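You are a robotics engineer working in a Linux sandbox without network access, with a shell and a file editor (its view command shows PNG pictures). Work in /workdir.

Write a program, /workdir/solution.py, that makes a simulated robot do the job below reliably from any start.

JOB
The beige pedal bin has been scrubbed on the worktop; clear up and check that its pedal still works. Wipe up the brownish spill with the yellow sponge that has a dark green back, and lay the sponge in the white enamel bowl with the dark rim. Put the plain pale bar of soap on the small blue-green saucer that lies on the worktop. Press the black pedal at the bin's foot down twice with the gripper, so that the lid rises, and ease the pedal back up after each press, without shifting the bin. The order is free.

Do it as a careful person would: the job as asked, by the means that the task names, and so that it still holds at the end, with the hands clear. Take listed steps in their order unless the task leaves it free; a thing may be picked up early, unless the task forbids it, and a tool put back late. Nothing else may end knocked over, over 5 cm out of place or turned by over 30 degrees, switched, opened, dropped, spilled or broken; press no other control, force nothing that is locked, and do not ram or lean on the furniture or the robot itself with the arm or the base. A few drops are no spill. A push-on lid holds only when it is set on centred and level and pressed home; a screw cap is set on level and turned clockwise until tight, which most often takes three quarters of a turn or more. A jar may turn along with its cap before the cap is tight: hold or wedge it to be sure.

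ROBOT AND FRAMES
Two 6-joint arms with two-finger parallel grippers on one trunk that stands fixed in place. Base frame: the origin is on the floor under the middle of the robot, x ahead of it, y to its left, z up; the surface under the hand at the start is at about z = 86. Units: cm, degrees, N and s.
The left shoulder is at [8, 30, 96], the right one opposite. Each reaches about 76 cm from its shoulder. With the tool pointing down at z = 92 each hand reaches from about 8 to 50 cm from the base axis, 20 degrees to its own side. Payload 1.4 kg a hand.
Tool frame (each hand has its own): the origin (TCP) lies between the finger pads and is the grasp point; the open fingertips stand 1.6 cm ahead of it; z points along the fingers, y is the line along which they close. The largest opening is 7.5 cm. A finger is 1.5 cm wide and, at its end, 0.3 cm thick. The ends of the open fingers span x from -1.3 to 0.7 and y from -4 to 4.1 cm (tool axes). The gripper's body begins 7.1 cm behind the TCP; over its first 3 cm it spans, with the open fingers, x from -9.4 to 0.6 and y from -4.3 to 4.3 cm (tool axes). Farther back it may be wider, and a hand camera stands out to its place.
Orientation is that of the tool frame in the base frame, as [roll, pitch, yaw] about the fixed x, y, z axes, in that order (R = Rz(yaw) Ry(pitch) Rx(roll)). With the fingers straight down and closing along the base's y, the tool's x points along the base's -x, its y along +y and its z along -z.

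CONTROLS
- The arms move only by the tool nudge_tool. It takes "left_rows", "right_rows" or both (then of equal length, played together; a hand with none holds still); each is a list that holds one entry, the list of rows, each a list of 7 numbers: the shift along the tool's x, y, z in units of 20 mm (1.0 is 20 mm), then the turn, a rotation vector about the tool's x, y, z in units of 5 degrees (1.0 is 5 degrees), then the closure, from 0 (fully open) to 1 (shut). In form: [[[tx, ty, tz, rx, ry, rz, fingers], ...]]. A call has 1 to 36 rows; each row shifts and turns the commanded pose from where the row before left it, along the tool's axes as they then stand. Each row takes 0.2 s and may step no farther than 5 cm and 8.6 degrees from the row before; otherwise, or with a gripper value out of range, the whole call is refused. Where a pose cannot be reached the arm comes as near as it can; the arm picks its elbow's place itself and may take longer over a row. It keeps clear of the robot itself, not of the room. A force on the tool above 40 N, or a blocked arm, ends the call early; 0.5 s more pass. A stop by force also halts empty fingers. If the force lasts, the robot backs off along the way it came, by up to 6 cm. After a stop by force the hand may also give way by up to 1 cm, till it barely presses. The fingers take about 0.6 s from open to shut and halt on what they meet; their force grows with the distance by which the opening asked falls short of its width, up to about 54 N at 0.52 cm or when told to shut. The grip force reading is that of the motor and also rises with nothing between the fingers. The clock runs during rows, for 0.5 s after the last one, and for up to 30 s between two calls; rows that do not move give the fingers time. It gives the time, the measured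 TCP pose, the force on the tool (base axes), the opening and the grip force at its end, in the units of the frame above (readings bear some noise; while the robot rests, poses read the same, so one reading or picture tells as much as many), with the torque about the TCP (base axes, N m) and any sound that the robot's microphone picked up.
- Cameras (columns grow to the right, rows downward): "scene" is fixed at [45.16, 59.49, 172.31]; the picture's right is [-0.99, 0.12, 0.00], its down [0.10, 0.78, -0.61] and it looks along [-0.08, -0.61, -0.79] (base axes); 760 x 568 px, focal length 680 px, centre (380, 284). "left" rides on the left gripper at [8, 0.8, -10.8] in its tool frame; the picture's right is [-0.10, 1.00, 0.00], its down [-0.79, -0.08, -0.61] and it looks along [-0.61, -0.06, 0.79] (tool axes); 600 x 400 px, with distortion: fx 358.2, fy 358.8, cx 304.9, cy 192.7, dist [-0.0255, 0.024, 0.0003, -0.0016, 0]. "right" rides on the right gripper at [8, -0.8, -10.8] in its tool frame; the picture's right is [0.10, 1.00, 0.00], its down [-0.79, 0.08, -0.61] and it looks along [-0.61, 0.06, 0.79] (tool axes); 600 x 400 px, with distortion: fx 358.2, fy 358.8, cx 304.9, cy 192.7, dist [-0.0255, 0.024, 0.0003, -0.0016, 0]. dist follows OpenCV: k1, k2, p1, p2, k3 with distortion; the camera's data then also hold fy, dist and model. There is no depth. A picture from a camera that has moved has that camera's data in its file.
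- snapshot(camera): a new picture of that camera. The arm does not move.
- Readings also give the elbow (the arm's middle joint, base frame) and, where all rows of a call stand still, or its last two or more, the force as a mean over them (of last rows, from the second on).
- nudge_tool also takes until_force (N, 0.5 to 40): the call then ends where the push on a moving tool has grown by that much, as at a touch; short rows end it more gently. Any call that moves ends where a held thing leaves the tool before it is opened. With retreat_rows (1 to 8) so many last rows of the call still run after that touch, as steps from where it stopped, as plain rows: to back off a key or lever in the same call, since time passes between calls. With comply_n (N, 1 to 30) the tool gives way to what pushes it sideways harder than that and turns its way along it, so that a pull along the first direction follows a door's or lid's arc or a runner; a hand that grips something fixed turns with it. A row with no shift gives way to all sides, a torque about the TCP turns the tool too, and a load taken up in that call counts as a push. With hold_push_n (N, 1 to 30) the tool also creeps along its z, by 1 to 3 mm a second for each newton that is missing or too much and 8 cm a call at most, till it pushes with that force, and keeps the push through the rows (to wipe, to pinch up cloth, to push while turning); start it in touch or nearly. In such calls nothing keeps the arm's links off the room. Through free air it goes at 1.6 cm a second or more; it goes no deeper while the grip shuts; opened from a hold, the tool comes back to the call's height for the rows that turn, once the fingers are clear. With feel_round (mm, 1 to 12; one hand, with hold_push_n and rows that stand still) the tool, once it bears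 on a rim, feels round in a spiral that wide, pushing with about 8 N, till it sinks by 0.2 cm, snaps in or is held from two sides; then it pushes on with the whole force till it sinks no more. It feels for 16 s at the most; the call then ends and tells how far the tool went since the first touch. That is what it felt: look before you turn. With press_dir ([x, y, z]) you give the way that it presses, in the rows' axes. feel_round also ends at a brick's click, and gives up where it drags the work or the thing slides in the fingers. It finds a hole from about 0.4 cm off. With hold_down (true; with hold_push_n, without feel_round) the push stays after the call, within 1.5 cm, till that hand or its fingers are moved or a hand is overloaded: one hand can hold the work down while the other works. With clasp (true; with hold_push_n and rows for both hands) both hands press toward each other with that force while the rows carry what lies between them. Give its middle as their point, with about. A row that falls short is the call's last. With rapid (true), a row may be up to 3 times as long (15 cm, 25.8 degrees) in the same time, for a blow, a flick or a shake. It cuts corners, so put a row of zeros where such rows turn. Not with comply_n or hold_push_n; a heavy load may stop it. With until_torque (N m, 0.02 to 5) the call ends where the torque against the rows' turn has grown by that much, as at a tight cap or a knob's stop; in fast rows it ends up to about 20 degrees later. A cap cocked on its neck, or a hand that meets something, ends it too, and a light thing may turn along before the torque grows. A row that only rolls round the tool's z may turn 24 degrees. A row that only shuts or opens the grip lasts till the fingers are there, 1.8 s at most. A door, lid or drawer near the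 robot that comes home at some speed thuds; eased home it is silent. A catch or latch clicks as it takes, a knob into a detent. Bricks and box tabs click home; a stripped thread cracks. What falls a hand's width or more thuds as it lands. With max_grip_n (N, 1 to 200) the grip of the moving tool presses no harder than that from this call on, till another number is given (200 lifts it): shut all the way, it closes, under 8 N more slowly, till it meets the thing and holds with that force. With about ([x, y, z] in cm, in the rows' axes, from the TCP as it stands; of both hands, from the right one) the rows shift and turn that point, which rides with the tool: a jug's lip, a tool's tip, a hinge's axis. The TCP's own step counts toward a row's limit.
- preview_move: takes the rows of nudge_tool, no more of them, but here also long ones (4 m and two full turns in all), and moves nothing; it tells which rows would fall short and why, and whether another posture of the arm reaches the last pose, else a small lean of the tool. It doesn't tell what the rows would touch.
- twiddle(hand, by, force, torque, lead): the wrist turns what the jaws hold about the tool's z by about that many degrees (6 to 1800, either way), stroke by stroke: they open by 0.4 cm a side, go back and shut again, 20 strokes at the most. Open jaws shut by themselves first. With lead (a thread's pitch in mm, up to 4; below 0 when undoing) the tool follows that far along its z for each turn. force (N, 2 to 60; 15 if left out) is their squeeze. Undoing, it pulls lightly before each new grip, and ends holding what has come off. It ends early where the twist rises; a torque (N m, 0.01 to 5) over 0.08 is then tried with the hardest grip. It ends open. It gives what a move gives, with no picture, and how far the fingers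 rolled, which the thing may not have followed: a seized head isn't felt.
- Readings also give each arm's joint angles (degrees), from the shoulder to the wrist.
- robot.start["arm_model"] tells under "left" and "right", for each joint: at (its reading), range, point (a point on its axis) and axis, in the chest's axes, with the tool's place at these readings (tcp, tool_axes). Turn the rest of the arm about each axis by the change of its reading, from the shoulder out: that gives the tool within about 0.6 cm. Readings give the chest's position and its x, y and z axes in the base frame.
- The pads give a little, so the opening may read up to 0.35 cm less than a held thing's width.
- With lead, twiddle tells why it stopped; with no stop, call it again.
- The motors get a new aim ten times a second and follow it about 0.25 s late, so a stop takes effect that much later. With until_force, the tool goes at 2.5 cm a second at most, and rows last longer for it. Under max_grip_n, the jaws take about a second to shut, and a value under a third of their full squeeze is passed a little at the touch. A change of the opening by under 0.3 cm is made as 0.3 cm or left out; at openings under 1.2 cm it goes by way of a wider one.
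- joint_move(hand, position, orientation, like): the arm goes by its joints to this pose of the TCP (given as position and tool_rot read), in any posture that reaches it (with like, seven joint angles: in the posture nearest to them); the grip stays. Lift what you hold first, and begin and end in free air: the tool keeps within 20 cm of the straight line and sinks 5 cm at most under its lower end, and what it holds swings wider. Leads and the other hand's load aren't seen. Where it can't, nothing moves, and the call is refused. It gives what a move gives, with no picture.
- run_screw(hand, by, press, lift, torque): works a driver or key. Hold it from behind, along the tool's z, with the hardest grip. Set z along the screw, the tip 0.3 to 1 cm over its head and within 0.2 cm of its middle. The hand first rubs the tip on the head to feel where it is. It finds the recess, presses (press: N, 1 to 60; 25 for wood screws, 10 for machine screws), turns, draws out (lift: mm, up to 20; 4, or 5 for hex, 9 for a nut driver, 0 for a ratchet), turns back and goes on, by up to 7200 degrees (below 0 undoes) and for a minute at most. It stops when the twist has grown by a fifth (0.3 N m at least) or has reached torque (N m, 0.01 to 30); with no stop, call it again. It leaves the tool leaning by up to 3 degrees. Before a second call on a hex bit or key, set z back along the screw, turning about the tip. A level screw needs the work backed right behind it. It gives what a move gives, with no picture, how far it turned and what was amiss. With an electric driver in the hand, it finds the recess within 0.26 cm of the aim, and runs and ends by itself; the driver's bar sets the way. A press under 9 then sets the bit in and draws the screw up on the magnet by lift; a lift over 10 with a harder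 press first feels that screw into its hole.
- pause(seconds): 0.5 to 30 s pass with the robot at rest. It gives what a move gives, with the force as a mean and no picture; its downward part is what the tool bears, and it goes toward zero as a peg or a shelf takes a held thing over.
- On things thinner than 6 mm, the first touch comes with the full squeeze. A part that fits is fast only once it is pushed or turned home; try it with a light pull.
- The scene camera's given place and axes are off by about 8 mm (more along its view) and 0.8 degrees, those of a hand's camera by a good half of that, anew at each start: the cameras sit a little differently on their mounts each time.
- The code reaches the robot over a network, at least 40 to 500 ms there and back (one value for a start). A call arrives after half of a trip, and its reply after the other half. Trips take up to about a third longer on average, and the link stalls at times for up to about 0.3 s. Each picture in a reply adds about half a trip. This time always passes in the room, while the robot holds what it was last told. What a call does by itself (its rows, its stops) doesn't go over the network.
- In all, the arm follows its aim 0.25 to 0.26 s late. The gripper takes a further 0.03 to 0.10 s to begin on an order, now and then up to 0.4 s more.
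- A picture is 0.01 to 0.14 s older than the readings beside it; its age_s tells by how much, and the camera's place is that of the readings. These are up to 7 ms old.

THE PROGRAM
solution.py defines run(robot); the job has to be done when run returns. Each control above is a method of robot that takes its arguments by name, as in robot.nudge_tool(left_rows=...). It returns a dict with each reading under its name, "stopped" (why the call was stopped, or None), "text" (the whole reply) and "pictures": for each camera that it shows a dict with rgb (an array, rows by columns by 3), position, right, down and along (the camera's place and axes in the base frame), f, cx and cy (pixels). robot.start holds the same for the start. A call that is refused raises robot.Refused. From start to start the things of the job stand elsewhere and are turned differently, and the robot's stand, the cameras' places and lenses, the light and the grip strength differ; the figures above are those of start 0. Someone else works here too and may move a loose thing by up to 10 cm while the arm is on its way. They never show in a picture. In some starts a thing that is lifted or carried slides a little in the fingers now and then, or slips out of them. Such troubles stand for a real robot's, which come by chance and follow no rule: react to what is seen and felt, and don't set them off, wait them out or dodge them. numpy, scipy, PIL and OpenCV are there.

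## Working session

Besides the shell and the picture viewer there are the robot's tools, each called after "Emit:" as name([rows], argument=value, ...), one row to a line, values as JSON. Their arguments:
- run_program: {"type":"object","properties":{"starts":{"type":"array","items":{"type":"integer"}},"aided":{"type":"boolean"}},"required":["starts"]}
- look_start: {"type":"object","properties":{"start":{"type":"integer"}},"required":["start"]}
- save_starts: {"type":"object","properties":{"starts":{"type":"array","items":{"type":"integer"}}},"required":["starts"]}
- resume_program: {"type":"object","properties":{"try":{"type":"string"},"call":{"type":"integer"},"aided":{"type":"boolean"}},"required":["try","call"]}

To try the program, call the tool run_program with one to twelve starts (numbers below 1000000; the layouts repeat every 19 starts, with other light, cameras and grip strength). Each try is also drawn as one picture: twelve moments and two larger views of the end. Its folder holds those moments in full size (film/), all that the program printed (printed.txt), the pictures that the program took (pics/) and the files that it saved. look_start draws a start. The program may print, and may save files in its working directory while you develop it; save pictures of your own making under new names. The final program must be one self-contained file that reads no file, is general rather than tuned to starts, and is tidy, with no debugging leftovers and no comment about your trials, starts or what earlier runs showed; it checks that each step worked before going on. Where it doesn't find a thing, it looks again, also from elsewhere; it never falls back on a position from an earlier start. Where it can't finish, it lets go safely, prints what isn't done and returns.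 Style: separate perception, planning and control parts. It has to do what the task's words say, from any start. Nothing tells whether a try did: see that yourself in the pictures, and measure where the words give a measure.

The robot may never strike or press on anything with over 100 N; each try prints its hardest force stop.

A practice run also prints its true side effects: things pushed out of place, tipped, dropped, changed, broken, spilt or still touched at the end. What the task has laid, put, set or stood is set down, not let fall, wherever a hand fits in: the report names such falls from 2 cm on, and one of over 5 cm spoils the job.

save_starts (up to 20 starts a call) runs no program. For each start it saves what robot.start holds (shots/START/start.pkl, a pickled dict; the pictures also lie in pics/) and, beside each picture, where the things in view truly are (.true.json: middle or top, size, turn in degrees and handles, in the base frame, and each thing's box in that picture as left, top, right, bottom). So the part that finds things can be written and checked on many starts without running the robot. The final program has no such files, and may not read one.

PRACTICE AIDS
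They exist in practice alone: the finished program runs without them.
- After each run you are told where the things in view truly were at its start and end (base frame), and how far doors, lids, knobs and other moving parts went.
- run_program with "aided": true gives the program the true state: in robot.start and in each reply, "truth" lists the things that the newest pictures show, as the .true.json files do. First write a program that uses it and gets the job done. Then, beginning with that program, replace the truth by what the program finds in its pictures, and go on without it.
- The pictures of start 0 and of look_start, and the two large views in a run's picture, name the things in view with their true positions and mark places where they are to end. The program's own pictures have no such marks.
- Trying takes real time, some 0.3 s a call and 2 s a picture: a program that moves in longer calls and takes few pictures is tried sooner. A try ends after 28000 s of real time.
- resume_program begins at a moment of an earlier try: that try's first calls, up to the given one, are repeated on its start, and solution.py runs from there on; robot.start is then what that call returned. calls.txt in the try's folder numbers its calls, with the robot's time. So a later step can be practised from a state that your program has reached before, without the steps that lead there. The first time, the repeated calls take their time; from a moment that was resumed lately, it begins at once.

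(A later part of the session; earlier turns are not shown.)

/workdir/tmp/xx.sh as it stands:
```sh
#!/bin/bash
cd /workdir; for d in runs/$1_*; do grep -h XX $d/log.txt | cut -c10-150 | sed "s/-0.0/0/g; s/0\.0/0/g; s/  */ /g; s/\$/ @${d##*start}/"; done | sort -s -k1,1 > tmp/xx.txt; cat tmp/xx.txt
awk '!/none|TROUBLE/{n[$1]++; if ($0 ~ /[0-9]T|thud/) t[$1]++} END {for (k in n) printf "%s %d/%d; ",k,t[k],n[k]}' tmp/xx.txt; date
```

Emit:
run_program(starts=[38,21,5,4,3,25,8,14], aided=true)

```text
start 38: the program ran to its end; ended at 247 s after 126 calls; force stops 0; side effects: sponge was laid on the spill, not wiped over it; picture: runs/048_start38/film.png
truly, at the start (base frame, cm): sponge middle [39.4, -17.9, 87.6]; corn basin middle [68.3, -24.9, 88.8], turned -4.0 degrees; olive soap bar middle [34.8, 9.3, 87.7], turned 176.0 degrees; saucer middle [57.6, 2.6, 86.6], turned 4.0 degrees; pedal middle [50.0, 30.0, 89.9], turned to -0.0 degrees (shut 0.0, open 6.0); garlic middle [50.0, -40.0, 88.1], turned -90.0 degrees; utensil drawer middle [50.4, 38.7, 70.8], slid to 0.0 (shut 0.0, open 35.1); towel drawer middle [50.5, -9.4, 70.9], slid to 0.0 (shut 0.0, open 35.1); pedal bin middle [65.0, 30.0, 103.2], turned -90.0 degrees
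truly, at the end (base frame, cm): sponge middle [39.4, -17.9, 87.6]; corn basin middle [68.3, -24.9, 88.8], turned -4.0 degrees; olive soap bar middle [34.8, 9.3, 87.7], turned 176.0 degrees; saucer middle [57.6, 2.6, 86.6], turned 4.0 degrees; pedal middle [50.0, 30.0, 89.9], turned to -0.0 degrees (shut 0.0, open 6.0); pedal bin middle [65.0, 30.0, 103.2], turned -90.0 degrees; pedal bin lid middle [64.9, 30.0, 122.3], turned to -0.0 degrees (shut 0.0, open 94.0); garlic middle [50.0, -40.0, 88.1], turned -90.0 degrees
truly, parts that move: pedal turns from 0 (shut) to 6 (open) degrees: -0 at the start, -0 to 6.5 on the way, -0 at the end; utensil drawer slides from 0 (shut) to 351 (open) mm: 0 at the start, 0 to 0 on the way, 0 at the end; towel drawer slides from 0 (shut) to 351 (open) mm: 0 at the start, 0 to 0 on the way, 0 at the end; pedal bin lid turns from 0 (shut) to 94 (open) degrees: -0 at the start, -0 to 34.2 on the way, -0 at the end; odds drawer slides from 0 (shut) to 351 (open) mm: 0 at the start, 0 to 0 on the way, 0 at the end
cpu 7 heard ['click', 'thud', 'click', 'thud', 'click', 'thud', 'click'] []

start 21: the program ran to its end; ended at 230 s after 116 calls; force stops 0; side effects: sponge was laid on the spill, not wiped over it; picture: runs/048_start21/film.png
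truly, at the start (base frame, cm): sponge middle [45.7, -22.1, 87.6]; corn basin middle [79.0, -17.4, 88.8], turned 89.0 degrees; olive soap bar middle [50.4, 8.1, 87.7], turned -119.0 degrees; saucer middle [65.4, 3.5, 86.6], turned 79.0 degrees; pedal middle [55.0, 30.0, 89.9], turned to -0.0 degrees (shut 0.0, open 6.0); garlic middle [55.0, -40.0, 88.1], turned -90.0 degrees; towel drawer middle [55.5, -9.4, 70.9], slid to 0.0 (shut 0.0, open 35.1); odds drawer middle [55.5, -55.0, 70.8], slid to 0.0 (shut 0.0, open 35.1); utensil drawer middle [55.4, 38.7, 70.8], slid to 0.0 (shut 0.0, open 35.1)
truly, at the end (base frame, cm): sponge middle [45.7, -22.1, 87.6]; corn basin middle [79.0, -17.4, 88.8], turned 89.0 degrees; olive soap bar middle [50.4, 8.1, 87.7], turned -119.0 degrees; saucer middle [65.4, 3.5, 86.6], turned 79.0 degrees; pedal middle [55.0, 30.0, 89.9], turned to -0.0 degrees (shut 0.0, open 6.0); pedal bin middle [70.0, 30.0, 103.2], turned -90.0 degrees; utensil drawer middle [55.4, 38.7, 70.8], slid to 0.0 (shut 0.0, open 35.1); pedal bin lid middle [69.9, 30.0, 122.3], turned to -0.0 degrees (shut 0.0, open 94.0); garlic middle [55.0, -40.0, 88.1], turned -90.0 degrees
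truly, parts that move: pedal turns from 0 (shut) to 6 (open) degrees: -0 at the start, -0 to 6.5 on the way, -0 at the end; towel drawer slides from 0 (shut) to 351 (open) mm: 0 at the start, 0 to 0 on the way, 0 at the end; odds drawer slides from 0 (shut) to 351 (open) mm: 0 at the start, 0 to 0 on the way, 0 at the end; utensil drawer slides from 0 (shut) to 351 (open) mm: 0 at the start, 0 to 0 on the way, 0 at the end; pedal bin lid turns from 0 (shut) to 94 (open) degrees: -0 at the start, -0 to 31.9 on the way, -0 at the end
cpu 6 heard ['click', 'thud', 'click', 'thud', 'click', 'thud', 'click', 'thud'] [' 92.3 XX firm TROUBLE  stopped in row 36 (left hand): the arm was blocked (ha', '142.8 XX f14 TROUBLE  stopped in row 36 (left hand): the arm was blocked (ha', '227.0 XX f17 TROUBLE  stopped in row 36 (left hand): the arm was blocked (ha']

start 5: the program ran to its end; ended at 200 s after 116 calls; force stops 0; side effects: sponge was laid on the spill, not wiped over it; picture: runs/048_start5/film.png
truly, at the start (base frame, cm): sponge middle [46.3, -31.4, 87.6]; corn basin middle [69.4, -19.2, 88.8], turned 72.0 degrees; olive soap bar middle [48.7, 3.6, 87.7], turned -1.0 degrees; saucer middle [61.6, 1.3, 86.6], turned -175.0 degrees; pedal middle [55.0, 25.0, 89.9], turned to -0.0 degrees (shut 0.0, open 6.0); garlic middle [55.0, -45.0, 88.1], turned -90.0 degrees; towel drawer middle [55.5, -14.4, 70.9], slid to 0.0 (shut 0.0, open 35.1); utensil drawer middle [55.4, 33.7, 70.8], slid to 0.0 (shut 0.0, open 35.1); odds drawer middle [55.5, -60.0, 70.8], slid to 0.0 (shut 0.0, open 35.1)
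truly, at the end (base frame, cm): sponge middle [46.3, -31.4, 87.6]; corn basin middle [69.4, -19.2, 88.8], turned 72.0 degrees; olive soap bar middle [48.7, 3.6, 87.7], turned -1.0 degrees; saucer middle [61.6, 1.3, 86.6], turned -175.0 degrees; pedal middle [55.0, 25.0, 89.9], turned to -0.0 degrees (shut 0.0, open 6.0); pedal bin middle [70.0, 25.0, 103.2], turned -90.0 degrees; utensil drawer middle [55.4, 33.7, 70.8], slid to 0.0 (shut 0.0, open 35.1); pedal bin lid middle [69.9, 25.0, 122.3], turned to -0.0 degrees (shut 0.0, open 94.0); garlic middle [55.0, -45.0, 88.1], turned -90.0 degrees
truly, parts that move: pedal turns from 0 (shut) to 6 (open) degrees: -0 at the start, -0 to 6.5 on the way, -0 at the end; towel drawer slides from 0 (shut) to 351 (open) mm: 0 at the start, 0 to 0 on the way, 0 at the end; utensil drawer slides from 0 (shut) to 351 (open) mm: 0 at the start, 0 to 0 on the way, 0 at the end; odds drawer slides from 0 (shut) to 351 (open) mm: 0 at the start, 0 to 0 on the way, 0 at the end; pedal bin lid turns from 0 (shut) to 94 (open) degrees: -0 at the start, -0 to 36.8 on the way, -0 at the end
cpu 6 heard ['click', 'click', 'thud', 'click', 'click', 'thud'] ['163.8 XX quick TROUBLE  stopped in row 36 (left hand): the arm was blocked (ha', '197.6 XX f17 TROUBLE  stopped in row 36 (left hand): the arm was blocked (ha']

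start 4: the program ran to its end; ended at 204 s after 122 calls; force stops 0; side effects: sponge was laid on the spill, not wiped over it; picture: runs/048_start4/film.png
truly, at the start (base frame, cm): sponge middle [42.6, -28.9, 87.6]; corn basin middle [65.9, -11.1, 88.8], turned 83.0 degrees; olive soap bar middle [45.6, 6.2, 87.7], turned -156.0 degrees; saucer middle [67.0, 7.0, 86.6], turned -89.0 degrees; pedal middle [55.0, 30.0, 89.9], turned to -0.0 degrees (shut 0.0, open 6.0); utensil drawer middle [55.4, 38.7, 70.8], slid to 0.0 (shut 0.0, open 35.1); garlic middle [55.0, -40.0, 88.1], turned -90.0 degrees; odds drawer middle [55.5, -55.0, 70.8], slid to 0.0 (shut 0.0, open 35.1); pedal bin middle [70.0, 30.0, 103.2], turned -90.0 degrees
truly, at the end (base frame, cm): sponge middle [42.6, -28.9, 87.6]; corn basin middle [65.9, -11.1, 88.8], turned 83.0 degrees; olive soap bar middle [45.6, 6.2, 87.7], turned -156.0 degrees; saucer middle [67.0, 7.0, 86.6], turned -89.0 degrees; pedal middle [55.0, 30.0, 89.9], turned to -0.0 degrees (shut 0.0, open 6.0); pedal bin middle [70.0, 30.0, 103.2], turned -90.0 degrees; pedal bin lid middle [69.9, 30.0, 122.3], turned to -0.0 degrees (shut 0.0, open 94.0); garlic middle [55.0, -40.0, 88.1], turned -90.0 degrees
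truly, parts that move: pedal turns from 0 (shut) to 6 (open) degrees: -0 at the start, -0 to 6.5 on the way, -0 at the end; utensil drawer slides from 0 (shut) to 351 (open) mm: 0 at the start, 0 to 0 on the way, 0 at the end; odds drawer slides from 0 (shut) to 351 (open) mm: 0 at the start, 0 to 0 on the way, 0 at the end; pedal bin lid turns from 0 (shut) to 94 (open) degrees: -0 at the start, -0 to 33.7 on the way, -0 at the end; towel drawer slides from 0 (shut) to 351 (open) mm: 0 at the start, 0 to 0 on the way, 0 at the end
cpu 7 heard ['click', 'thud', 'click', 'thud', 'click', 'click', 'thud'] [' 74.3 XX firm TROUBLE  stopped in row 36 (left hand): the arm was blocked (ha', '117.4 XX f14 TROUBLE  stopped in row 36 (left hand): the arm was blocked (ha', '201.1 XX f17 TROUBLE  stopped in row 36 (left hand): the arm was blocked (ha']

start 3: the program ran to its end; ended at 223 s after 121 calls; force stops 0; side effects: sponge was laid on the spill, not wiped over it; picture: runs/048_start3/film.png
truly, at the start (base frame, cm): sponge middle [38.7, -20.5, 87.6]; corn basin middle [79.0, -24.7, 88.8], turned 128.0 degrees; olive soap bar middle [47.9, -5.1, 87.7], turned -118.0 degrees; saucer middle [61.3, -4.3, 86.6], turned 86.0 degrees; pedal middle [55.0, 20.0, 89.9], turned to -0.0 degrees (shut 0.0, open 6.0); garlic middle [55.0, -50.0, 88.1], turned -90.0 degrees; towel drawer middle [55.5, -19.4, 70.9], slid to 0.0 (shut 0.0, open 35.1); utensil drawer middle [55.4, 28.7, 70.8], slid to 0.0 (shut 0.0, open 35.1); odds drawer middle [55.5, -65.0, 70.8], slid to 0.0 (shut 0.0, open 35.1)
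truly, at the end (base frame, cm): sponge middle [38.7, -20.5, 87.6]; corn basin middle [79.0, -24.7, 88.8], turned 128.0 degrees; olive soap bar middle [47.9, -5.1, 87.7], turned -118.0 degrees; saucer middle [61.3, -4.3, 86.6], turned 86.0 degrees; pedal middle [55.0, 20.0, 89.9], turned to -0.0 degrees (shut 0.0, open 6.0); pedal bin middle [70.0, 20.0, 103.2], turned -90.0 degrees; utensil drawer middle [55.4, 28.7, 70.8], slid to 0.0 (shut 0.0, open 35.1); pedal bin lid middle [69.9, 20.0, 122.3], turned to -0.0 degrees (shut 0.0, open 94.0); garlic middle [55.0, -50.0, 88.1], turned -90.0 degrees
truly, parts that move: pedal turns from 0 (shut) to 6 (open) degrees: -0 at the start, -0 to 6.5 on the way, -0 at the end; towel drawer slides from 0 (shut) to 351 (open) mm: 0 at the start, 0 to 0 on the way, 0 at the end; utensil drawer slides from 0 (shut) to 351 (open) mm: 0 at the start, 0 to 0 on the way, 0 at the end; odds drawer slides from 0 (shut) to 351 (open) mm: 0 at the start, 0 to 0 on the way, 0 at the end; pedal bin lid turns from 0 (shut) to 94 (open) degrees: -0 at the start, -0 to 35.4 on the way, -0 at the end
cpu 7 heard ['click', 'click', 'click', 'click', 'thud'] []

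start 25: the program ran to its end; ended at 212 s after 120 calls; force stops 0; side effects: sponge was laid on the spill, not wiped over it; picture: runs/048_start25/film.png
truly, at the start (base frame, cm): sponge middle [39.3, -3.2, 87.6]; corn basin middle [64.9, -11.2, 88.8], turned -9.0 degrees; olive soap bar middle [46.0, 19.2, 87.7], turned 97.0 degrees; saucer middle [73.7, 18.5, 86.6], turned -150.0 degrees; pedal middle [50.0, 45.0, 89.9], turned to -0.0 degrees (shut 0.0, open 6.0); garlic middle [50.0, -25.0, 88.1], turned -90.0 degrees; pedal bin middle [65.0, 45.0, 103.2], turned -90.0 degrees; utensil drawer middle [50.4, 53.7, 70.8], slid to 0.0 (shut 0.0, open 35.1); filter jug middle [73.0, -58.9, 98.3], turned -90.0 degrees; pedal bin lid middle [64.9, 45.0, 122.3], turned to -0.0 degrees (shut 0.0, open 94.0)
truly, at the end (base frame, cm): sponge middle [39.3, -3.2, 87.6]; corn basin middle [64.9, -11.2, 88.8], turned -9.0 degrees; olive soap bar middle [46.0, 19.2, 87.7], turned 97.0 degrees; saucer middle [73.7, 18.5, 86.6], turned -150.0 degrees; pedal middle [50.0, 45.0, 89.9], turned to -0.0 degrees (shut 0.0, open 6.0); pedal bin middle [65.0, 45.0, 103.2], turned -90.0 degrees; utensil drawer middle [50.4, 53.7, 70.8], slid to 0.0 (shut 0.0, open 35.1); pedal bin lid middle [64.9, 45.0, 122.3], turned to -0.0 degrees (shut 0.0, open 94.0)
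truly, parts that move: pedal turns from 0 (shut) to 6 (open) degrees: -0 at the start, -0 to 6.5 on the way, -0 at the end; utensil drawer slides from 0 (shut) to 351 (open) mm: 0 at the start, 0 to 0 on the way, 0 at the end; pedal bin lid turns from 0 (shut) to 94 (open) degrees: -0 at the start, -0 to 36.5 on the way, -0 at the end; towel drawer slides from 0 (shut) to 351 (open) mm: 0 at the start, 0 to 0 on the way, 0 at the end
cpu 6 heard ['click', 'click', 'thud', 'click', 'thud', 'click', 'thud'] []

start 8: the program ran to its end; ended at 251 s after 123 calls; force stops 0; side effects: sponge was laid on the spill, not wiped over it; picture: runs/048_start8/film.png
truly, at the start (base frame, cm): sponge middle [41.7, -38.8, 87.6]; corn basin middle [71.0, -35.8, 88.8], turned 62.0 degrees; olive soap bar middle [51.5, -6.0, 87.7], turned 64.0 degrees; saucer middle [69.1, -9.0, 86.6], turned 3.0 degrees; pedal middle [50.0, 15.0, 89.9], turned to -0.0 degrees (shut 0.0, open 6.0); utensil drawer middle [50.4, 23.7, 70.8], slid to 0.0 (shut 0.0, open 35.1); garlic middle [50.0, -55.0, 88.1], turned -90.0 degrees; pedal bin middle [65.0, 15.0, 103.2], turned -90.0 degrees; odds drawer middle [50.5, -70.0, 70.8], slid to 0.0 (shut 0.0, open 35.1); pedal bin lid middle [64.9, 15.0, 122.3], turned to -0.0 degrees (shut 0.0, open 94.0)
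truly, at the end (base frame, cm): sponge middle [41.7, -38.8, 87.6]; corn basin middle [71.0, -35.8, 88.8], turned 62.0 degrees; olive soap bar middle [51.5, -6.0, 87.7], turned 64.0 degrees; saucer middle [69.1, -9.0, 86.6], turned 3.0 degrees; pedal middle [50.0, 15.0, 89.9], turned to -0.0 degrees (shut 0.0, open 6.0); pedal bin middle [65.0, 15.0, 103.2], turned -90.0 degrees; utensil drawer middle [50.4, 23.7, 70.8], slid to 0.0 (shut 0.0, open 35.1); pedal bin lid middle [64.9, 15.0, 122.3], turned to -0.0 degrees (shut 0.0, open 94.0); garlic middle [50.0, -55.0, 88.1], turned -90.0 degrees
truly, parts that move: pedal turns from 0 (shut) to 6 (open) degrees: -0 at the start, -0 to 6.5 on the way, -0 at the end; utensil drawer slides from 0 (shut) to 351 (open) mm: 0 at the start, 0 to 0 on the way, 0 at the end; odds drawer slides from 0 (shut) to 351 (open) mm: 0 at the start, 0 to 0 on the way, 0 at the end; pedal bin lid turns from 0 (shut) to 94 (open) degrees: -0 at the start, -0 to 35.9 on the way, -0 at the end; towel drawer slides from 0 (shut) to 351 (open) mm: 0 at the start, 0 to 0 on the way, 0 at the end
cpu 6 heard ['click', 'click', 'click', 'click'] ['105.9 XX firm TROUBLE  stopped in row 36 (left hand): the arm was blocked (ha', '198.4 XX quick TROUBLE  stopped in row 36 (left hand): the arm was blocked (ha', '247.8 XX f17 TROUBLE  stopped in row 36 (left hand): the arm was blocked (ha']

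start 14: the program ran to its end; ended at 230 s after 114 calls; force stops 0; side effects: sponge was laid on the spill, not wiped over it; picture: runs/048_start14/film.png
truly, at the start (base frame, cm): sponge middle [42.3, -2.9, 87.6]; corn basin middle [70.2, -7.4, 88.8], turned 6.0 degrees; olive soap bar middle [46.9, 23.5, 87.7], turned 161.0 degrees; saucer middle [78.1, 24.5, 86.6], turned -49.0 degrees; pedal middle [55.0, 50.0, 89.9], turned to -0.0 degrees (shut 0.0, open 6.0); garlic middle [55.0, -20.0, 88.1], turned -90.0 degrees; odds drawer middle [55.5, -35.0, 70.8], slid to 0.0 (shut 0.0, open 35.1); towel drawer middle [55.5, 10.6, 70.9], slid to 0.0 (shut 0.0, open 35.1); pedal bin middle [70.0, 50.0, 103.2], turned -90.0 degrees; utensil drawer middle [55.4, 58.7, 70.8], slid to 0.0 (shut 0.0, open 35.1)
truly, at the end (base frame, cm): sponge middle [42.3, -2.9, 87.6]; corn basin middle [70.2, -7.4, 88.8], turned 6.0 degrees; olive soap bar middle [46.9, 23.5, 87.7], turned 161.0 degrees; saucer middle [78.1, 24.5, 86.6], turned -49.0 degrees; pedal middle [55.0, 50.0, 89.9], turned to -0.0 degrees (shut 0.0, open 6.0); pedal bin middle [70.0, 50.0, 103.2], turned -90.0 degrees; utensil drawer middle [55.4, 58.7, 70.8], slid to 0.0 (shut 0.0, open 35.1); pedal bin lid middle [69.9, 50.0, 122.3], turned to -0.0 degrees (shut 0.0, open 94.0)
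truly, parts that move: pedal turns from 0 (shut) to 6 (open) degrees: -0 at the start, -0 to 6.5 on the way, -0 at the end; odds drawer slides from 0 (shut) to 351 (open) mm: 0 at the start, 0 to 0 on the way, 0 at the end; towel drawer slides from 0 (shut) to 351 (open) mm: 0 at the start, 0 to 0 on the way, 0 at the end; utensil drawer slides from 0 (shut) to 351 (open) mm: 0 at the start, 0 to 0 on the way, 0 at the end; pedal bin lid turns from 0 (shut) to 94 (open) degrees: -0 at the start, -0 to 34.8 on the way, -0 at the end
cpu 6 heard ['click', 'thud', 'click', 'click', 'click', 'thud'] []
```

```bash
cd /workdir; tmp/xx.sh 048
```

```text
f14 15,-12,-1 12.9(-6,19) 4.6(-7,19) 0(-6,20)  @14
f14 TROUBLE stopped in row 36 (left hand): the arm was blocked (ha @21
f14 15,-18,-1 11.6(-13,24) 2.7(-11,23) 0T(-10,23)  @25
f14 0,18,1 13.8(-13,24) 4.2(-10,22) 0(-10,22)  @3
f14 0,24,1 9.6(-10,23) 0.9(-8,20) 0T(-4,18)  @38
f14 TROUBLE stopped in row 36 (left hand): the arm was blocked (ha @4
f14 0,18,1 8.7(-9,20) 1.1(-8,19) 0T(-6,19)  @5
f14 -15,18,1 11.7(-9,22) 2.8(-7,20) 0(-6,20)  @8
f17 15,-12,-1 13.8(-8,25) 5.9(-10,25) 0T(-8,23)  @14
f17 TROUBLE stopped in row 36 (left hand): the arm was blocked (ha @21
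f17 15,-18,-1 12.1(-16,32) 3.0(-15,28) 0T(-14,29)  @25
f17 0,18,1 16.4(-7,23) 8.1(-8,25) 0T(-10,25)  @3
f17 0,-24,-1 10.2(-14,29) 1.8(-12,27) 0(-9,24)  @38
f17 TROUBLE stopped in row 36 (left hand): the arm was blocked (ha @4
f17 TROUBLE stopped in row 36 (left hand): the arm was blocked (ha @5
f17 TROUBLE stopped in row 36 (left hand): the arm was blocked (ha @8
firm 15,-12,-1 13.3(-8,22) 5.0(-7,22) 0T(-8,22)  @14
firm TROUBLE stopped in row 36 (left hand): the arm was blocked (ha @21
firm 15,-18,-1 10.5(-14,25) 2.4(-12,24) 0(-11,23)  @25
firm 0,18,1 14.7(-9,24) 5.8(-11,23) 0(-9,23)  @3
firm 0,-24,-1 9.9(-12,24) 1.1(-8,21) 0T(-6,20)  @38
firm TROUBLE stopped in row 36 (left hand): the arm was blocked (ha @4
firm 0,18,1 8.5(-9,22) 0.6(-7,20) 0(-7,20)  @5
firm TROUBLE stopped in row 36 (left hand): the arm was blocked (ha @8
quick 15,-12,-1 13.8(-8,23) 0(-8,21)  @14
quick 0,24,1 9.2(-9,22) 0T(-8,22)  @21
quick 15,-18,-1 11.9(-15,27) 0T(-15,27)  @25
quick 0,18,1 15.5(-8,23) 0(-7,22)  @3
quick 0,-24,-1 9.6(-14,24) 0T(-11,23)  @38
quick 0,-24,-1 9.6(-10,23) 0(-8,23)  @4
quick TROUBLE stopped in row 36 (left hand): the arm was blocked (ha @5
quick TROUBLE stopped in row 36 (left hand): the arm was blocked (ha @8
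f14 3/6; quick 3/6; f17 3/4; firm 2/5; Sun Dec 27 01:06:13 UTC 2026
```

```bash
cd /workdir; ls; cat build.sh; wc -l src/*; diff -r src tmp/src_v6 && echo same
```

```text
build.sh
pics
runs
shots
solution.py
src
start0
tmp
#!/bin/bash
# build.sh [dev [experiment.py]]
cd /workdir
python3 - "$@" <<'P'
import sys,glob
parts=[open(f).read().rstrip('\n') for f in sorted(glob.glob('src/[a-e]_*.py'))]
s='\n\n\n'.join(parts)+'\n'
if sys.argv[1:]: s+=open('src/z_dev.py').read()
if sys.argv[2:]: s+='\n'+open(sys.argv[2]).read()
open('solution.py','w').write(s); compile(s,'solution.py','exec')
P
   185 src/a_geometry.py
   710 src/b_perception.py
   339 src/c_planning.py
   149 src/d_control.py
   375 src/e_job.py
    40 src/kin.py
    54 src/kin0.py
    58 src/p0.py
    66 src/z_dev.py
  1976 total
same
```

```bash
cd /workdir; cat src/d_control.py
```

```text
# =============================================================================
# Control
# =============================================================================

FAST, CARRYING, GENTLE, EASING, CREEPING = 15.0, 9.0, 4.0, 0.4, 0.12       # cm a second
ROW_TIME, MOST_ROWS = 0.2, 36
GRIP_FORCE = {"soap": 35, "sponge": 6}
HELD_GAP = {"soap": (4.7, 6.2), "sponge": (1.0, 6.9)}


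class Trouble(Exception):
    """A step didn't go as planned."""


class Arm:
    """One arm: its readings, the pose that it was last told to take, and what it holds."""

    def __init__(self, robot, hand):
        self.robot, self.hand = robot, hand
        self.closure = 0.0
        self.load, self.in_tool, self.taken_from = None, None, None
        self.read(robot.start)
        self.aim = self.reading

    def read(self, reply):
        self.reading = Pose.of([*reply[self.hand + "_position"], *reply[self.hand + "_tool_rot"]])
        self.gap = reply[self.hand + "_finger_gap"]
        self.joints = list(reply[self.hand + "_joint angles"])

    @property
    def lag(self):
        """How far the tool stays above its aim; it grows as the tool bears on something."""
        return self.reading.p[2] - self.aim.p[2]

    def send(self, poses, leeway=3.5, **options):
        """Plays one row for each pose; the tool may end that far from the last one."""
        for first in range(0, len(poses), MOST_ROWS):
            line = [self.aim, *poses[first:first + MOST_ROWS]]
            steps = [a.inverse @ b for a, b in zip(line, line[1:])]
            rows = [[*(step.p / 2).tolist(), *(turn_vector(step.R) / 5).tolist(), self.closure] for step in steps]
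            try:
                reply = self.robot.nudge_tool(**{self.hand + "_rows": [rows]}, **options)
            except self.robot.Refused as refusal:
                raise Trouble(f"a move was refused: {refusal}") from refusal
            give = self.reading.p - self.aim.p
            self.read(reply)
            fell_short = "out of reach" in reply["text"]        # the robot then aims at the nearest pose that it reaches
            self.aim = self.reading if reply["stopped"] else self.reading.shifted(-give) if fell_short else line[-1]
            if self.load and ("left the tool" in reply["text"] or self.gap < HELD_GAP[self.load][0]):
                thing, self.load = self.load, None
                raise Trouble(f"the {thing} slipped out of the fingers")
            if reply["stopped"]:
                raise Trouble(f"the {self.hand} arm was stopped: {reply['stopped']}")
            if fell_short:
                break
        if np.linalg.norm(self.reading.twist_to(poses[-1]) * [1, 1, 1, 0.3, 0.3, 0.3]) > leeway:
            raise Trouble(f"the {self.hand} arm didn't get where it was sent")

    def realign(self):
        """Has the robot aim where the tool is, since after a stop its aim isn't known."""
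        here = self.reading
        position, orientation = here.values.reshape(2, 3).tolist()
        with suppress(self.robot.Refused):
            self.read(self.robot.joint_move(hand=self.hand, position=position, orientation=orientation, like=self.joints))
            self.aim = here

    def follow(self, poses, speed, **options):
        """Leads the aim through poses, starting and ending softly."""
        line = [self.aim, *poses]
        twists = [a.twist_to(b) for a, b in zip(line, line[1:])]
        run = np.cumsum([0] + [max(np.linalg.norm(twist[:3]) / (speed * ROW_TIME), np.linalg.norm(twist[3:]) / 5.5, 1e-6) for twist in twists])
        time = np.linspace(0, 1, int(np.ceil(run[-1])) + 1)[1:]
        marks = np.interp(run[-1] * time ** 2 * (3 - 2 * time), run, np.arange(len(run)))
        legs = np.minimum(marks.astype(int), len(twists) - 1)
        self.send([line[leg].twisted(twists[leg] * (mark - leg)) for mark, leg in zip(marks, legs)], **options)

    def step_to(self, goal, **options):
        """Moves the aim by what the reading lacks, which makes up for sag and friction."""
        self.follow([self.aim.twisted(self.reading.twist_to(goal))], GENTLE, **options)

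    def grip(self, closure, force=200):
        self.closure = closure
        self.send([self.aim] * 3, leeway=np.inf, max_grip_n=force)

    def sink(self, depth, step=0.5, firmness=0.55, clear=-np.inf):
        """Goes on down till something bears the tool; tells whether anything did.

        Sticking joints feel like a light touch, so only a firm one counts on the part of the way that should be clear.
        """
        free, start = self.lag, self.reading.p[2]
        for _ in range(int(np.ceil(depth / step))):
            height = self.reading.p[2]
            self.follow([self.aim.shifted(-step * UP)], GENTLE)
            if height - self.reading.p[2] > 0.8 * step:
                free = max(free, self.lag)
            if self.lag > free + (firmness if start - self.reading.p[2] > clear else 1.6):
                return True
        return False


class Treadle:
    """Works a pedal that a fingertip has just touched.

    The pedal pushes back the harder the higher it gets, more than a soft arm can
    hold, so it is let up by rocking the hand on the other finger, which stands
    on the worktop.
    """

    MOST_FORCE, ROCKING_FORCE = 21.0, 12.0

    def __init__(self, arm, tips, reading_at):
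        self.arm, self.tips, self.reading_at = arm, tips, reading_at
        self.sag = reading_at(PEDAL_TOP, LOW_STEP).twist_to(arm.aim)
        self.top = arm.reading.carry(tips[0])

    @property
    def sunk(self):
        return self.top[2] - self.arm.reading.carry(self.tips[0])[2]

    def aim_at(self, height, step, force, propped=0.0):
        """The aim for a force of which a share goes through the prop."""
        posture = Posture(self.arm.hand, self.reading_at(height, step).twisted(self.sag))
        return posture.pressing(-force * UP, [1 - propped, propped] @ self.tips)

    def bear(self, *stance):
        self.arm.follow([self.aim_at(*stance)], GENTLE, leeway=np.inf)

    def press(self):
        """Pushes harder till the pedal gives, then deeper till it meets its stop; tells whether it got there."""
        force, depth = 6.5, 0.0
        while force < self.MOST_FORCE and depth < PEDAL_TRAVEL + 1 and apart(self.arm.reading.carry(self.tips[0]), self.top) < 1.5:
            before = self.sunk
            if before > depth + 0.4 or before > PEDAL_TRAVEL - 0.2:
                depth += 0.5
            else:
                force += 1.5
            self.bear(PEDAL_TOP - depth, LOW_STEP, force)
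            if self.sunk > PEDAL_TRAVEL - 0.2 and self.sunk - before < 0.2:
                return True
        return False

    def ease_up(self):
        """Sets the prop down and rocks the working finger up, at a creep where the lid comes home."""
        self.bear(LOW_STEP, LOW_STEP, self.ROCKING_FORCE, 0.6)
        slow = PEDAL_TOP - 1.0
        steps = np.r_[np.arange(LOW_STEP, slow, EASING * ROW_TIME), np.arange(slow, HIGH_STEP, CREEPING * ROW_TIME)]
        shares = np.interp(steps, [LOW_STEP, PEDAL_TOP], [0.6, 0.35])
        self.arm.send([self.aim_at(step, step, self.ROCKING_FORCE, share) for step, share in zip(steps, shares)], leeway=np.inf)
        self.bear(HIGH_STEP, HIGH_STEP, 0.0)
```

```bash
cd /workdir; cat src/e_job.py
```

```text
# =============================================================================
# The job
# =============================================================================

SURVEY_SWINGS = (-45, -15, 20)          # toward the arm's own side
ATTEMPTS = 6
MOST_SLIDE = 1.4                        # a thing that has slid farther in the fingers is gripped anew


class Job:
    def __init__(self, robot):
        self.robot = robot
        self.arms = {hand: Arm(robot, hand) for hand in SIDE}
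        self.world = World()
        self.belief = self.world.belief
        self.planner = Planner(self.world)
        self.sought = set(MODELS)       # things that pictures are searched for
        self.presses = 0

    # ---- Looking

    def look(self, camera):
        """Takes a picture; returns its view and the things that it shows."""
        picture = self.robot.snapshot(camera=camera)["pictures"][camera]
        view = self.world.open_view(camera, picture, self.arms)
        arm, seen = self.arms.get(camera), set()
        if arm and arm.load:
            shown, arm.in_tool = self.world.locate_load(view, arm.load, arm.in_tool)
            seen = {arm.load} if shown else set()
        lying = self.sought - {arm.load for arm in self.arms.values()}
        return view, seen | self.world.recognise(view, [thing for thing in MODELS if thing in lying])

    def look_toward(self, point, hand):
        """Takes a picture of a place from high up."""
        arm = self.use(hand)
        self.travel(arm, survey_pose(hand, azimuth(point - arm_base(hand)), apart(point, arm_base(hand))))
        return self.look(hand)

    def glances(self, point, hand):
        """Pictures of a place from one side after another, each taken only when it is asked for."""
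        yield self.look_toward(point, hand)
        yield self.look("scene")
        yield self.look_toward(point, other_hand(hand))

    def survey(self, shift=0):
        """Looks over the whole worktop with all three cameras; returns the top views."""
        for arm in self.arms.values():
            self.park(arm)
        views = [self.look("scene")[0]]
        for hand, swing in product(SIDE, SURVEY_SWINGS):
            self.travel(self.use(hand), survey_pose(hand, (swing + shift) * SIDE[hand]))
            views.append(self.look(hand)[0])
        tops = [self.world.top_view(view) for view in views]
        self.world.map_worktop(tops)
        return tops

    def find(self, *things):
        """Makes sure that things are known, by looking again if need be."""
        for look in (lambda: self.look("scene"), self.survey, lambda: self.survey(-12)):
            if self.world.lost & set(things):
                look()
        missing = self.world.lost & set(things)
        if missing:
            raise Trouble(f"found no {' and no '.join(sorted(missing))}")

    # ---- Moving

    def tool(self, arm):
        return self.belief.true_pose(arm.hand, arm.reading)

    def space(self, arm):
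        load = load_balls(arm.load, arm.in_tool) if arm.load else None
        return self.planner.space(arm.hand, gap=arm.gap, load=load, ignored=[arm.load])

    def follow(self, arm, poses, speed, **options):
        arm.follow([self.belief.reading_for(arm.hand, pose) for pose in poses], speed, **options)

    def travel(self, arm, goal):
        route = self.space(arm).route(self.tool(arm), goal)
        if route is None:
            raise Trouble(f"the {arm.hand} hand has no free way")
        self.follow(arm, route[1:], CARRYING if arm.load else FAST)

    def step_to(self, arm, goal, **options):
        arm.step_to(self.belief.reading_for(arm.hand, goal), **options)

    def rise(self, arm, height, speed=GENTLE):
        """Goes up and back the way a hand comes down."""
        tool, space = self.tool(arm), self.space(arm)
        self.follow(arm, [space.over(tool, part * height) for part in (0.5, 1.0)], speed)

    def park(self, arm):
        if np.linalg.norm(self.tool(arm).p - park_pose(arm.hand).p) > 4:
            self.travel(arm, park_pose(arm.hand))

    def use(self, hand):
        """The arm of that name, with the other one out of its way."""
        self.park(self.arms[other_hand(hand)])
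        return self.arms[hand]

    # ---- Handling

    def line_up(self, arm, grasp):
        """Brings the open fingers just over a thing; returns False if it has moved too far for this grasp."""
        thing = grasp.hold.thing
        self.travel(arm, self.space(arm).over(grasp.tool_at(self.belief.pose(thing)), LOOK_RISE))
        sighted = False
        for looks in range(5):
            before = self.belief.pose(thing)
            sighted |= thing in self.look(arm.hand)[1]
            if looks and not sighted:
                self.planner.shunned.add(grasp.hold)
                self.world.lost.add(thing)
            if thing in self.world.lost:
                raise Trouble(f"the {thing} isn't where it was")
            pose = self.belief.pose(thing)
            if apart(before.p, pose.p) > 2.5 or abs(wrap(before.yaw - pose.yaw, 180)) > 15:
                self.rise(arm, 2.0)
                return False
            goal = backed(grasp.tool_at(pose), AIM_RISE)
            miss = self.tool(arm).twist_to(goal)
            if np.linalg.norm(miss[:3]) < 1.2 and abs(miss[:3] @ goal.R[:, 1]) < 0.35 and abs(miss[5]) < 3:
                break
            if miss[2] < -2:
                self.step_to(arm, backed(goal, 1.2))
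            self.step_to(arm, goal)
        return True

    def pick(self, arm, grasp):
        """Takes up the thing over which the fingers are lined up."""
        thing = grasp.hold.thing
        pose = self.belief.pose(thing)
        goal = grasp.tool_at(pose)
        self.step_to(arm, backed(goal, 1.5))
        for _ in range(2):
            self.step_to(arm, goal)
            if self.tool(arm).p[2] < goal.p[2] + 0.7:
                break
        else:
            raise Trouble(f"the fingers didn't get down beside the {thing}")
        arm.grip(1.0, GRIP_FORCE[thing])
        if not HELD_GAP[thing][0] < arm.gap < HELD_GAP[thing][1]:
            raise Trouble(f"the fingers shut to {arm.gap} cm and don't hold the {thing}")
        upright = Grasp(grasp.hold, grasp.bearing).tool_at(pose)
        miss = upright.inverse.carry(self.tool(arm).p) * [1, 0, 1]
        gripped = grasp.hold.in_thing.inverse.shifted(-miss)
        arm.load, arm.in_tool, arm.taken_from = thing, gripped, upright @ gripped
        self.world.handled.add(thing)
        self.world.lost.add(thing)
        self.rise(arm, AIM_RISE + SLIDE_ROOM)
        if thing not in self.look(arm.hand)[1] and not any(hold.thing == thing for hold in self.planner.shunned):
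            self.planner.shunned.add(grasp.hold)
            raise Trouble(f"the {thing} isn't seen to sit well in the fingers")
        if np.linalg.norm(arm.in_tool.p - gripped.p) > MOST_SLIDE:
            raise Trouble(f"the {thing} slid in the fingers")

    def bring(self, arm, resting, rim=0.0):
        """Carries the load to above the pose at which it is to rest, and looks how it is held now."""
        above, _ = approach(arm.load, arm.in_tool, resting, rim)
        self.travel(arm, self.space(arm).over(above, SLIDE_ROOM))
        self.look(arm.hand)

    def lower(self, arm, resting, rim=0.0):
        """Comes down with the load till it rests."""
        above, down = approach(arm.load, arm.in_tool, resting, rim)
        self.follow(arm, [above], GENTLE)
        self.step_to(arm, down.twisted(down.twist_to(above) * 1.2 / (above.p[2] - down.p[2])))
        if not arm.sink(4.5, clear=self.tool(arm).p[2] - down.p[2] - 0.4) and self.tool(arm).p[2] > down.p[2]:
            raise Trouble(f"the {arm.load} didn't come to rest")

    def let_go(self, arm):
        """Opens the fingers and backs off; what they held is expected right there."""
        thing, down = arm.load, self.tool(arm)
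        if thing:
            pose = down @ arm.in_tool
            self.belief.reset(thing, [1.2, 1.2, 0.4, 4.0, 4.0, 10.0], Pose.flat(pose.p, pose.yaw, max(pose.p[2], TOP)).values)
            self.world.lost.discard(thing)
        arm.load = None
        arm.grip(0.0)
        self.rise(arm, LOOK_RISE)
        for _ in range(3):
            view, _ = self.look(arm.hand)
            if thing != "sponge" or not self.world.sponge_hangs_on(view, arm.in_tool):
                break
            self.follow(arm, [down], GENTLE)
            arm.sink(1.5)
            self.rise(arm, LOOK_RISE, FAST)

    def set_down(self, arm, resting):
        self.bring(arm, resting)
        self.lower(arm, resting)
        self.let_go(arm)

    def take(self, thing, transfer):
        """Takes a thing in the hold that a transfer plan asks for, setting it down on the way if need be."""
        for _ in range(ATTEMPTS):
            plan = transfer()
            if not plan:
                self.world.lost.add(thing)
                raise Trouble(f"no hand can take the {thing} for this")
            grasp, stopover = plan
            arm = self.use(grasp.hold.hand)
            if self.line_up(arm, grasp):
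                self.pick(arm, grasp)
                if stopover is None:
                    return arm, grasp.hold
                self.set_down(arm, stopover)
        raise Trouble(f"got no good hold of the {thing}")

    def lay(self, thing, target):
        """Lays a thing on the saucer or in the bowl; returns the hand that did it."""
        arm, hold = self.take(thing, lambda: self.planner.for_laying(thing, target))
        rim = MODELS[target].size[2]
        self.look("scene")
        for _ in range(3):
            before = self.belief.pose(target)
            plan = self.planner.placing(hold, target) or self.planner.placing(hold, target, ease=0.5)
            if not plan:
                raise Trouble(f"the {target} is out of reach")
            self.bring(arm, plan[1], rim)
            self.look("scene")
            if target in self.world.lost:
                raise Trouble(f"the {target} isn't where it was")
            shift = (self.belief.pose(target).p - before.p) * [1, 1, 0]
            if np.linalg.norm(shift) < 1.0:
                break
        self.lower(arm, plan[1].shifted(shift), rim)
        self.let_go(arm)
        return arm.hand

    def recover(self):
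        """Puts back what is still held and brings the hands up, after a step went wrong."""
        for arm in self.arms.values():
            arm.realign()
            with suppress(Trouble):
                if arm.load:
                    self.set_down(arm, arm.taken_from)
            with suppress(Trouble):
                if arm.load:
                    arm.sink(14.0, clear=self.tool(arm).carry(arm.in_tool.p)[2] - TOP - 0.4)
            with suppress(Trouble):
                if arm.closure or self.tool(arm).p[2] < TOP + LOOK_RISE:
                    self.let_go(arm)

    # ---- The steps

    def soap_on_saucer(self):
        soap, saucer = self.belief.pose("soap"), self.belief.pose("saucer")
        return apart(soap.p, saucer.p) < 2.8 and soap.R[2, 2] > 0.97

    def put_soap_on_saucer(self):
        self.find("soap", "saucer")
        if not self.soap_on_saucer():
            glances = self.glances(self.belief.pose("saucer").p, self.lay("soap", "saucer"))
            if not any("soap" in seen and ("saucer" in seen or self.world.saucer_shows(view)) for view, seen in glances):
                self.world.lost.add("soap")
                raise Trouble("the soap isn't seen on the saucer")
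        if not self.soap_on_saucer():
            raise Trouble("the soap lies off the saucer's middle")
        self.sought.remove("soap")

    def wipe(self, spill):
        """Draws the sponge over a spill and leaves it beside the place; returns the hand that did it."""
        arm, hold = self.take("sponge", lambda: self.planner.for_wiping(spill))
        plan = self.planner.strokes(hold, spill) or self.planner.strokes(hold, spill, ease=0.5)
        if not plan:
            raise Trouble("the spill is out of reach")
        self.bring(arm, plan[1][0])
        self.lower(arm, plan[1][0])
        first, *others = (pose @ arm.in_tool.inverse for pose in plan[1])
        depth = self.belief.reading_for(arm.hand, first).p[2] - arm.aim.p[2] + 0.1
        for corner in (*others, first):
            self.follow(arm, [corner.shifted(-depth * UP)], GENTLE, leeway=8.0)
        arm.follow([arm.reading.shifted(0.3 * UP)], GENTLE, leeway=8.0)
        self.let_go(arm)
        return arm.hand

    def is_wiped(self, spill, hand):
        for view, _ in self.glances(spill.mean(axis=0), hand):
            stained, shown = self.world.leftovers(view, spill)
            if stained or shown > 0.7:
                break
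        return not stained

    def wipe_spill(self):
        if not self.world.spills:
            self.world.find_spills(self.survey(-12))
        if not self.world.spills:
            raise Trouble("found no spill")
        for spill in list(self.world.spills):
            self.find("sponge")
            if not self.is_wiped(spill, self.wipe(spill)):
                raise Trouble("some of the spill is left")
            self.world.spills.pop(0)

    def sponge_in_bowl(self, hand):
        glances = self.glances(self.belief.pose("bowl").p, hand)
        return any("bowl" in seen and self.world.sponge_in_bowl(view) for view, seen in glances)

    def put_sponge_in_bowl(self):
        self.find("bowl")
        bowl = self.belief.pose("bowl").p
        maybe_there = "sponge" in self.world.lost or apart(self.belief.pose("sponge").p, bowl) < BOWL_RADIUS
        if not (maybe_there and self.sponge_in_bowl(nearer_hand(bowl))):
            self.find("sponge")
            if not self.sponge_in_bowl(self.lay("sponge", "bowl")):
                self.world.lost.add("sponge")
                raise Trouble("the sponge isn't seen in the bowl")
        self.sought.remove("sponge")

    def press_once(self, arm, press):
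        """Presses the pedal to its stop, watches the lid rise and eases the pedal up."""
        pedal = self.belief.pose("pedal")
        for height in (2.4, 1.4, 0.6):
            self.step_to(arm, press.tool_at(pedal, PEDAL_TOP + height))
        if not arm.sink(2.1, step=0.3, firmness=0.3):
            raise Trouble("the finger missed the pedal")
        shut, _ = self.look("scene")
        treadle = Treadle(arm, press.tips, lambda height, step: self.belief.reading_for(arm.hand, press.tool_at(pedal, height, step)))
        down = treadle.press()
        raised, _ = self.look("scene")
        treadle.ease_up()
        self.follow(arm, [press.tool_at(pedal, HIGH_STEP + 2, HIGH_STEP), press.tool_at(pedal, PEDAL_TOP + PRESS_RISE)], GENTLE)
        if not down:
            raise Trouble("the pedal didn't go all the way down")
        if self.world.lid_moved(shut, raised) is False:
            raise Trouble("the lid didn't rise")
        self.presses += 1

    def press_pedal(self):
        self.find("pedal")
        press = self.planner.pedal_press()
        if press is None:
            raise Trouble("no hand reaches the pedal")
        arm = self.use(press.hand)
        self.travel(arm, press.tool_at(self.belief.pose("pedal"), PEDAL_TOP + PRESS_RISE))
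        while self.presses < 2:
            self.look(arm.hand)
            self.press_once(arm, press)
        self.park(arm)

    def attempt(self, step):
        """Repeats a step till it works; returns what last went wrong if it never does."""
        for _ in range(ATTEMPTS):
            try:
                step()
                return None
            except Trouble as trouble:
                failure = trouble
                self.recover()
        return failure

    def get_ready(self):
        for arm in self.arms.values():
            if self.tool(arm).p[2] < TOP + LOOK_RISE:
                self.follow(arm, [self.space(arm).unfolded(self.tool(arm))], CARRYING)
                self.rise(arm, TOP + 11.5 - self.tool(arm).p[2], CARRYING)
        self.world.find_spills(self.survey())

    def stand_clear(self):
        for arm in self.arms.values():
            self.park(arm)

    def run(self):
        steps = (("the look over the worktop", self.get_ready), ("putting the soap on the saucer", self.put_soap_on_saucer),
                 ("wiping up the spill", self.wipe_spill), ("laying the sponge in the bowl", self.put_sponge_in_bowl),
                 ("pressing the pedal twice", self.press_pedal), ("taking the hands away", self.stand_clear))
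        for name, step in steps:
            failure = self.attempt(step)
            if failure:
                print(f"Not done: {name} ({failure}).")


def run(robot):
    Job(robot).run()
```

```bash
cd /workdir; ./build.sh; grep -n "PEDAL\|LOW_STEP\|HIGH_STEP" src/a_geometry.py src/b_perception.py src/c_planning.py
```

```text
src/b_perception.py:8:PEDAL_TOP, PEDAL_TO_BIN = 4.25, 15.0
src/b_perception.py:58:    "pedal": Model((4.8, 9.3, PEDAL_TOP),
src/b_perception.py:59:                   (rounded_box(4.8, 9.3, PEDAL_TOP - 0.85, PEDAL_TOP, 1.0, 0.2),
src/b_perception.py:60:                    np.vstack([ring(BIN_RADIUS - 0.3, z, x=PEDAL_TO_BIN) for z in (-0.1, 2.2)])), "black",
src/b_perception.py:61:                   ((grid(3.2, 7.4, PEDAL_TOP), "black", 0.6),
src/b_perception.py:63:                    (np.vstack([ring(9, z, 8, PEDAL_TO_BIN) for z in (9, 14)]), "white", 0.5)), (-30, 0, 30)),
src/b_perception.py:483:             "pedal": [np.vstack([ring(BIN_RADIUS + 0.5, z, x=PEDAL_TO_BIN) for z in (0, BIN_HEIGHT)]),
src/b_perception.py:691:        lid = ring(BIN_RADIUS, BIN_HEIGHT - 3, x=PEDAL_TO_BIN)
src/b_perception.py:692:        hinge = np.array([PEDAL_TO_BIN + BIN_RADIUS, 0, BIN_HEIGHT - 3])
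src/c_planning.py:18:PEDAL_TRAVEL = 2.7
src/c_planning.py:19:LOW_STEP, HIGH_STEP = 1.0, 5.1          # from the prop up to the working fingertip, at the ends of a rock
src/c_planning.py:44:        return np.minimum(lid_tab, drum_distance(points, pose.carry([PEDAL_TO_BIN, 0, 0]), BIN_RADIUS + 0.3, BIN_HEIGHT + 25))
src/c_planning.py:197:    def tool_at(self, pedal, height=PEDAL_TOP, step=LOW_STEP):
src/c_planning.py:320:            ends = ((press.tool_at(pedal), 16, press.tips[0]), (press.tool_at(pedal, HIGH_STEP, HIGH_STEP), 12, press.tips.mean(axis=0)))
src/c_planning.py:325:            heights = ((PEDAL_TOP + PRESS_RISE, LOW_STEP), (PEDAL_TOP, LOW_STEP), (LOW_STEP + 2, LOW_STEP), (HIGH_STEP + 2, HIGH_STEP))
```

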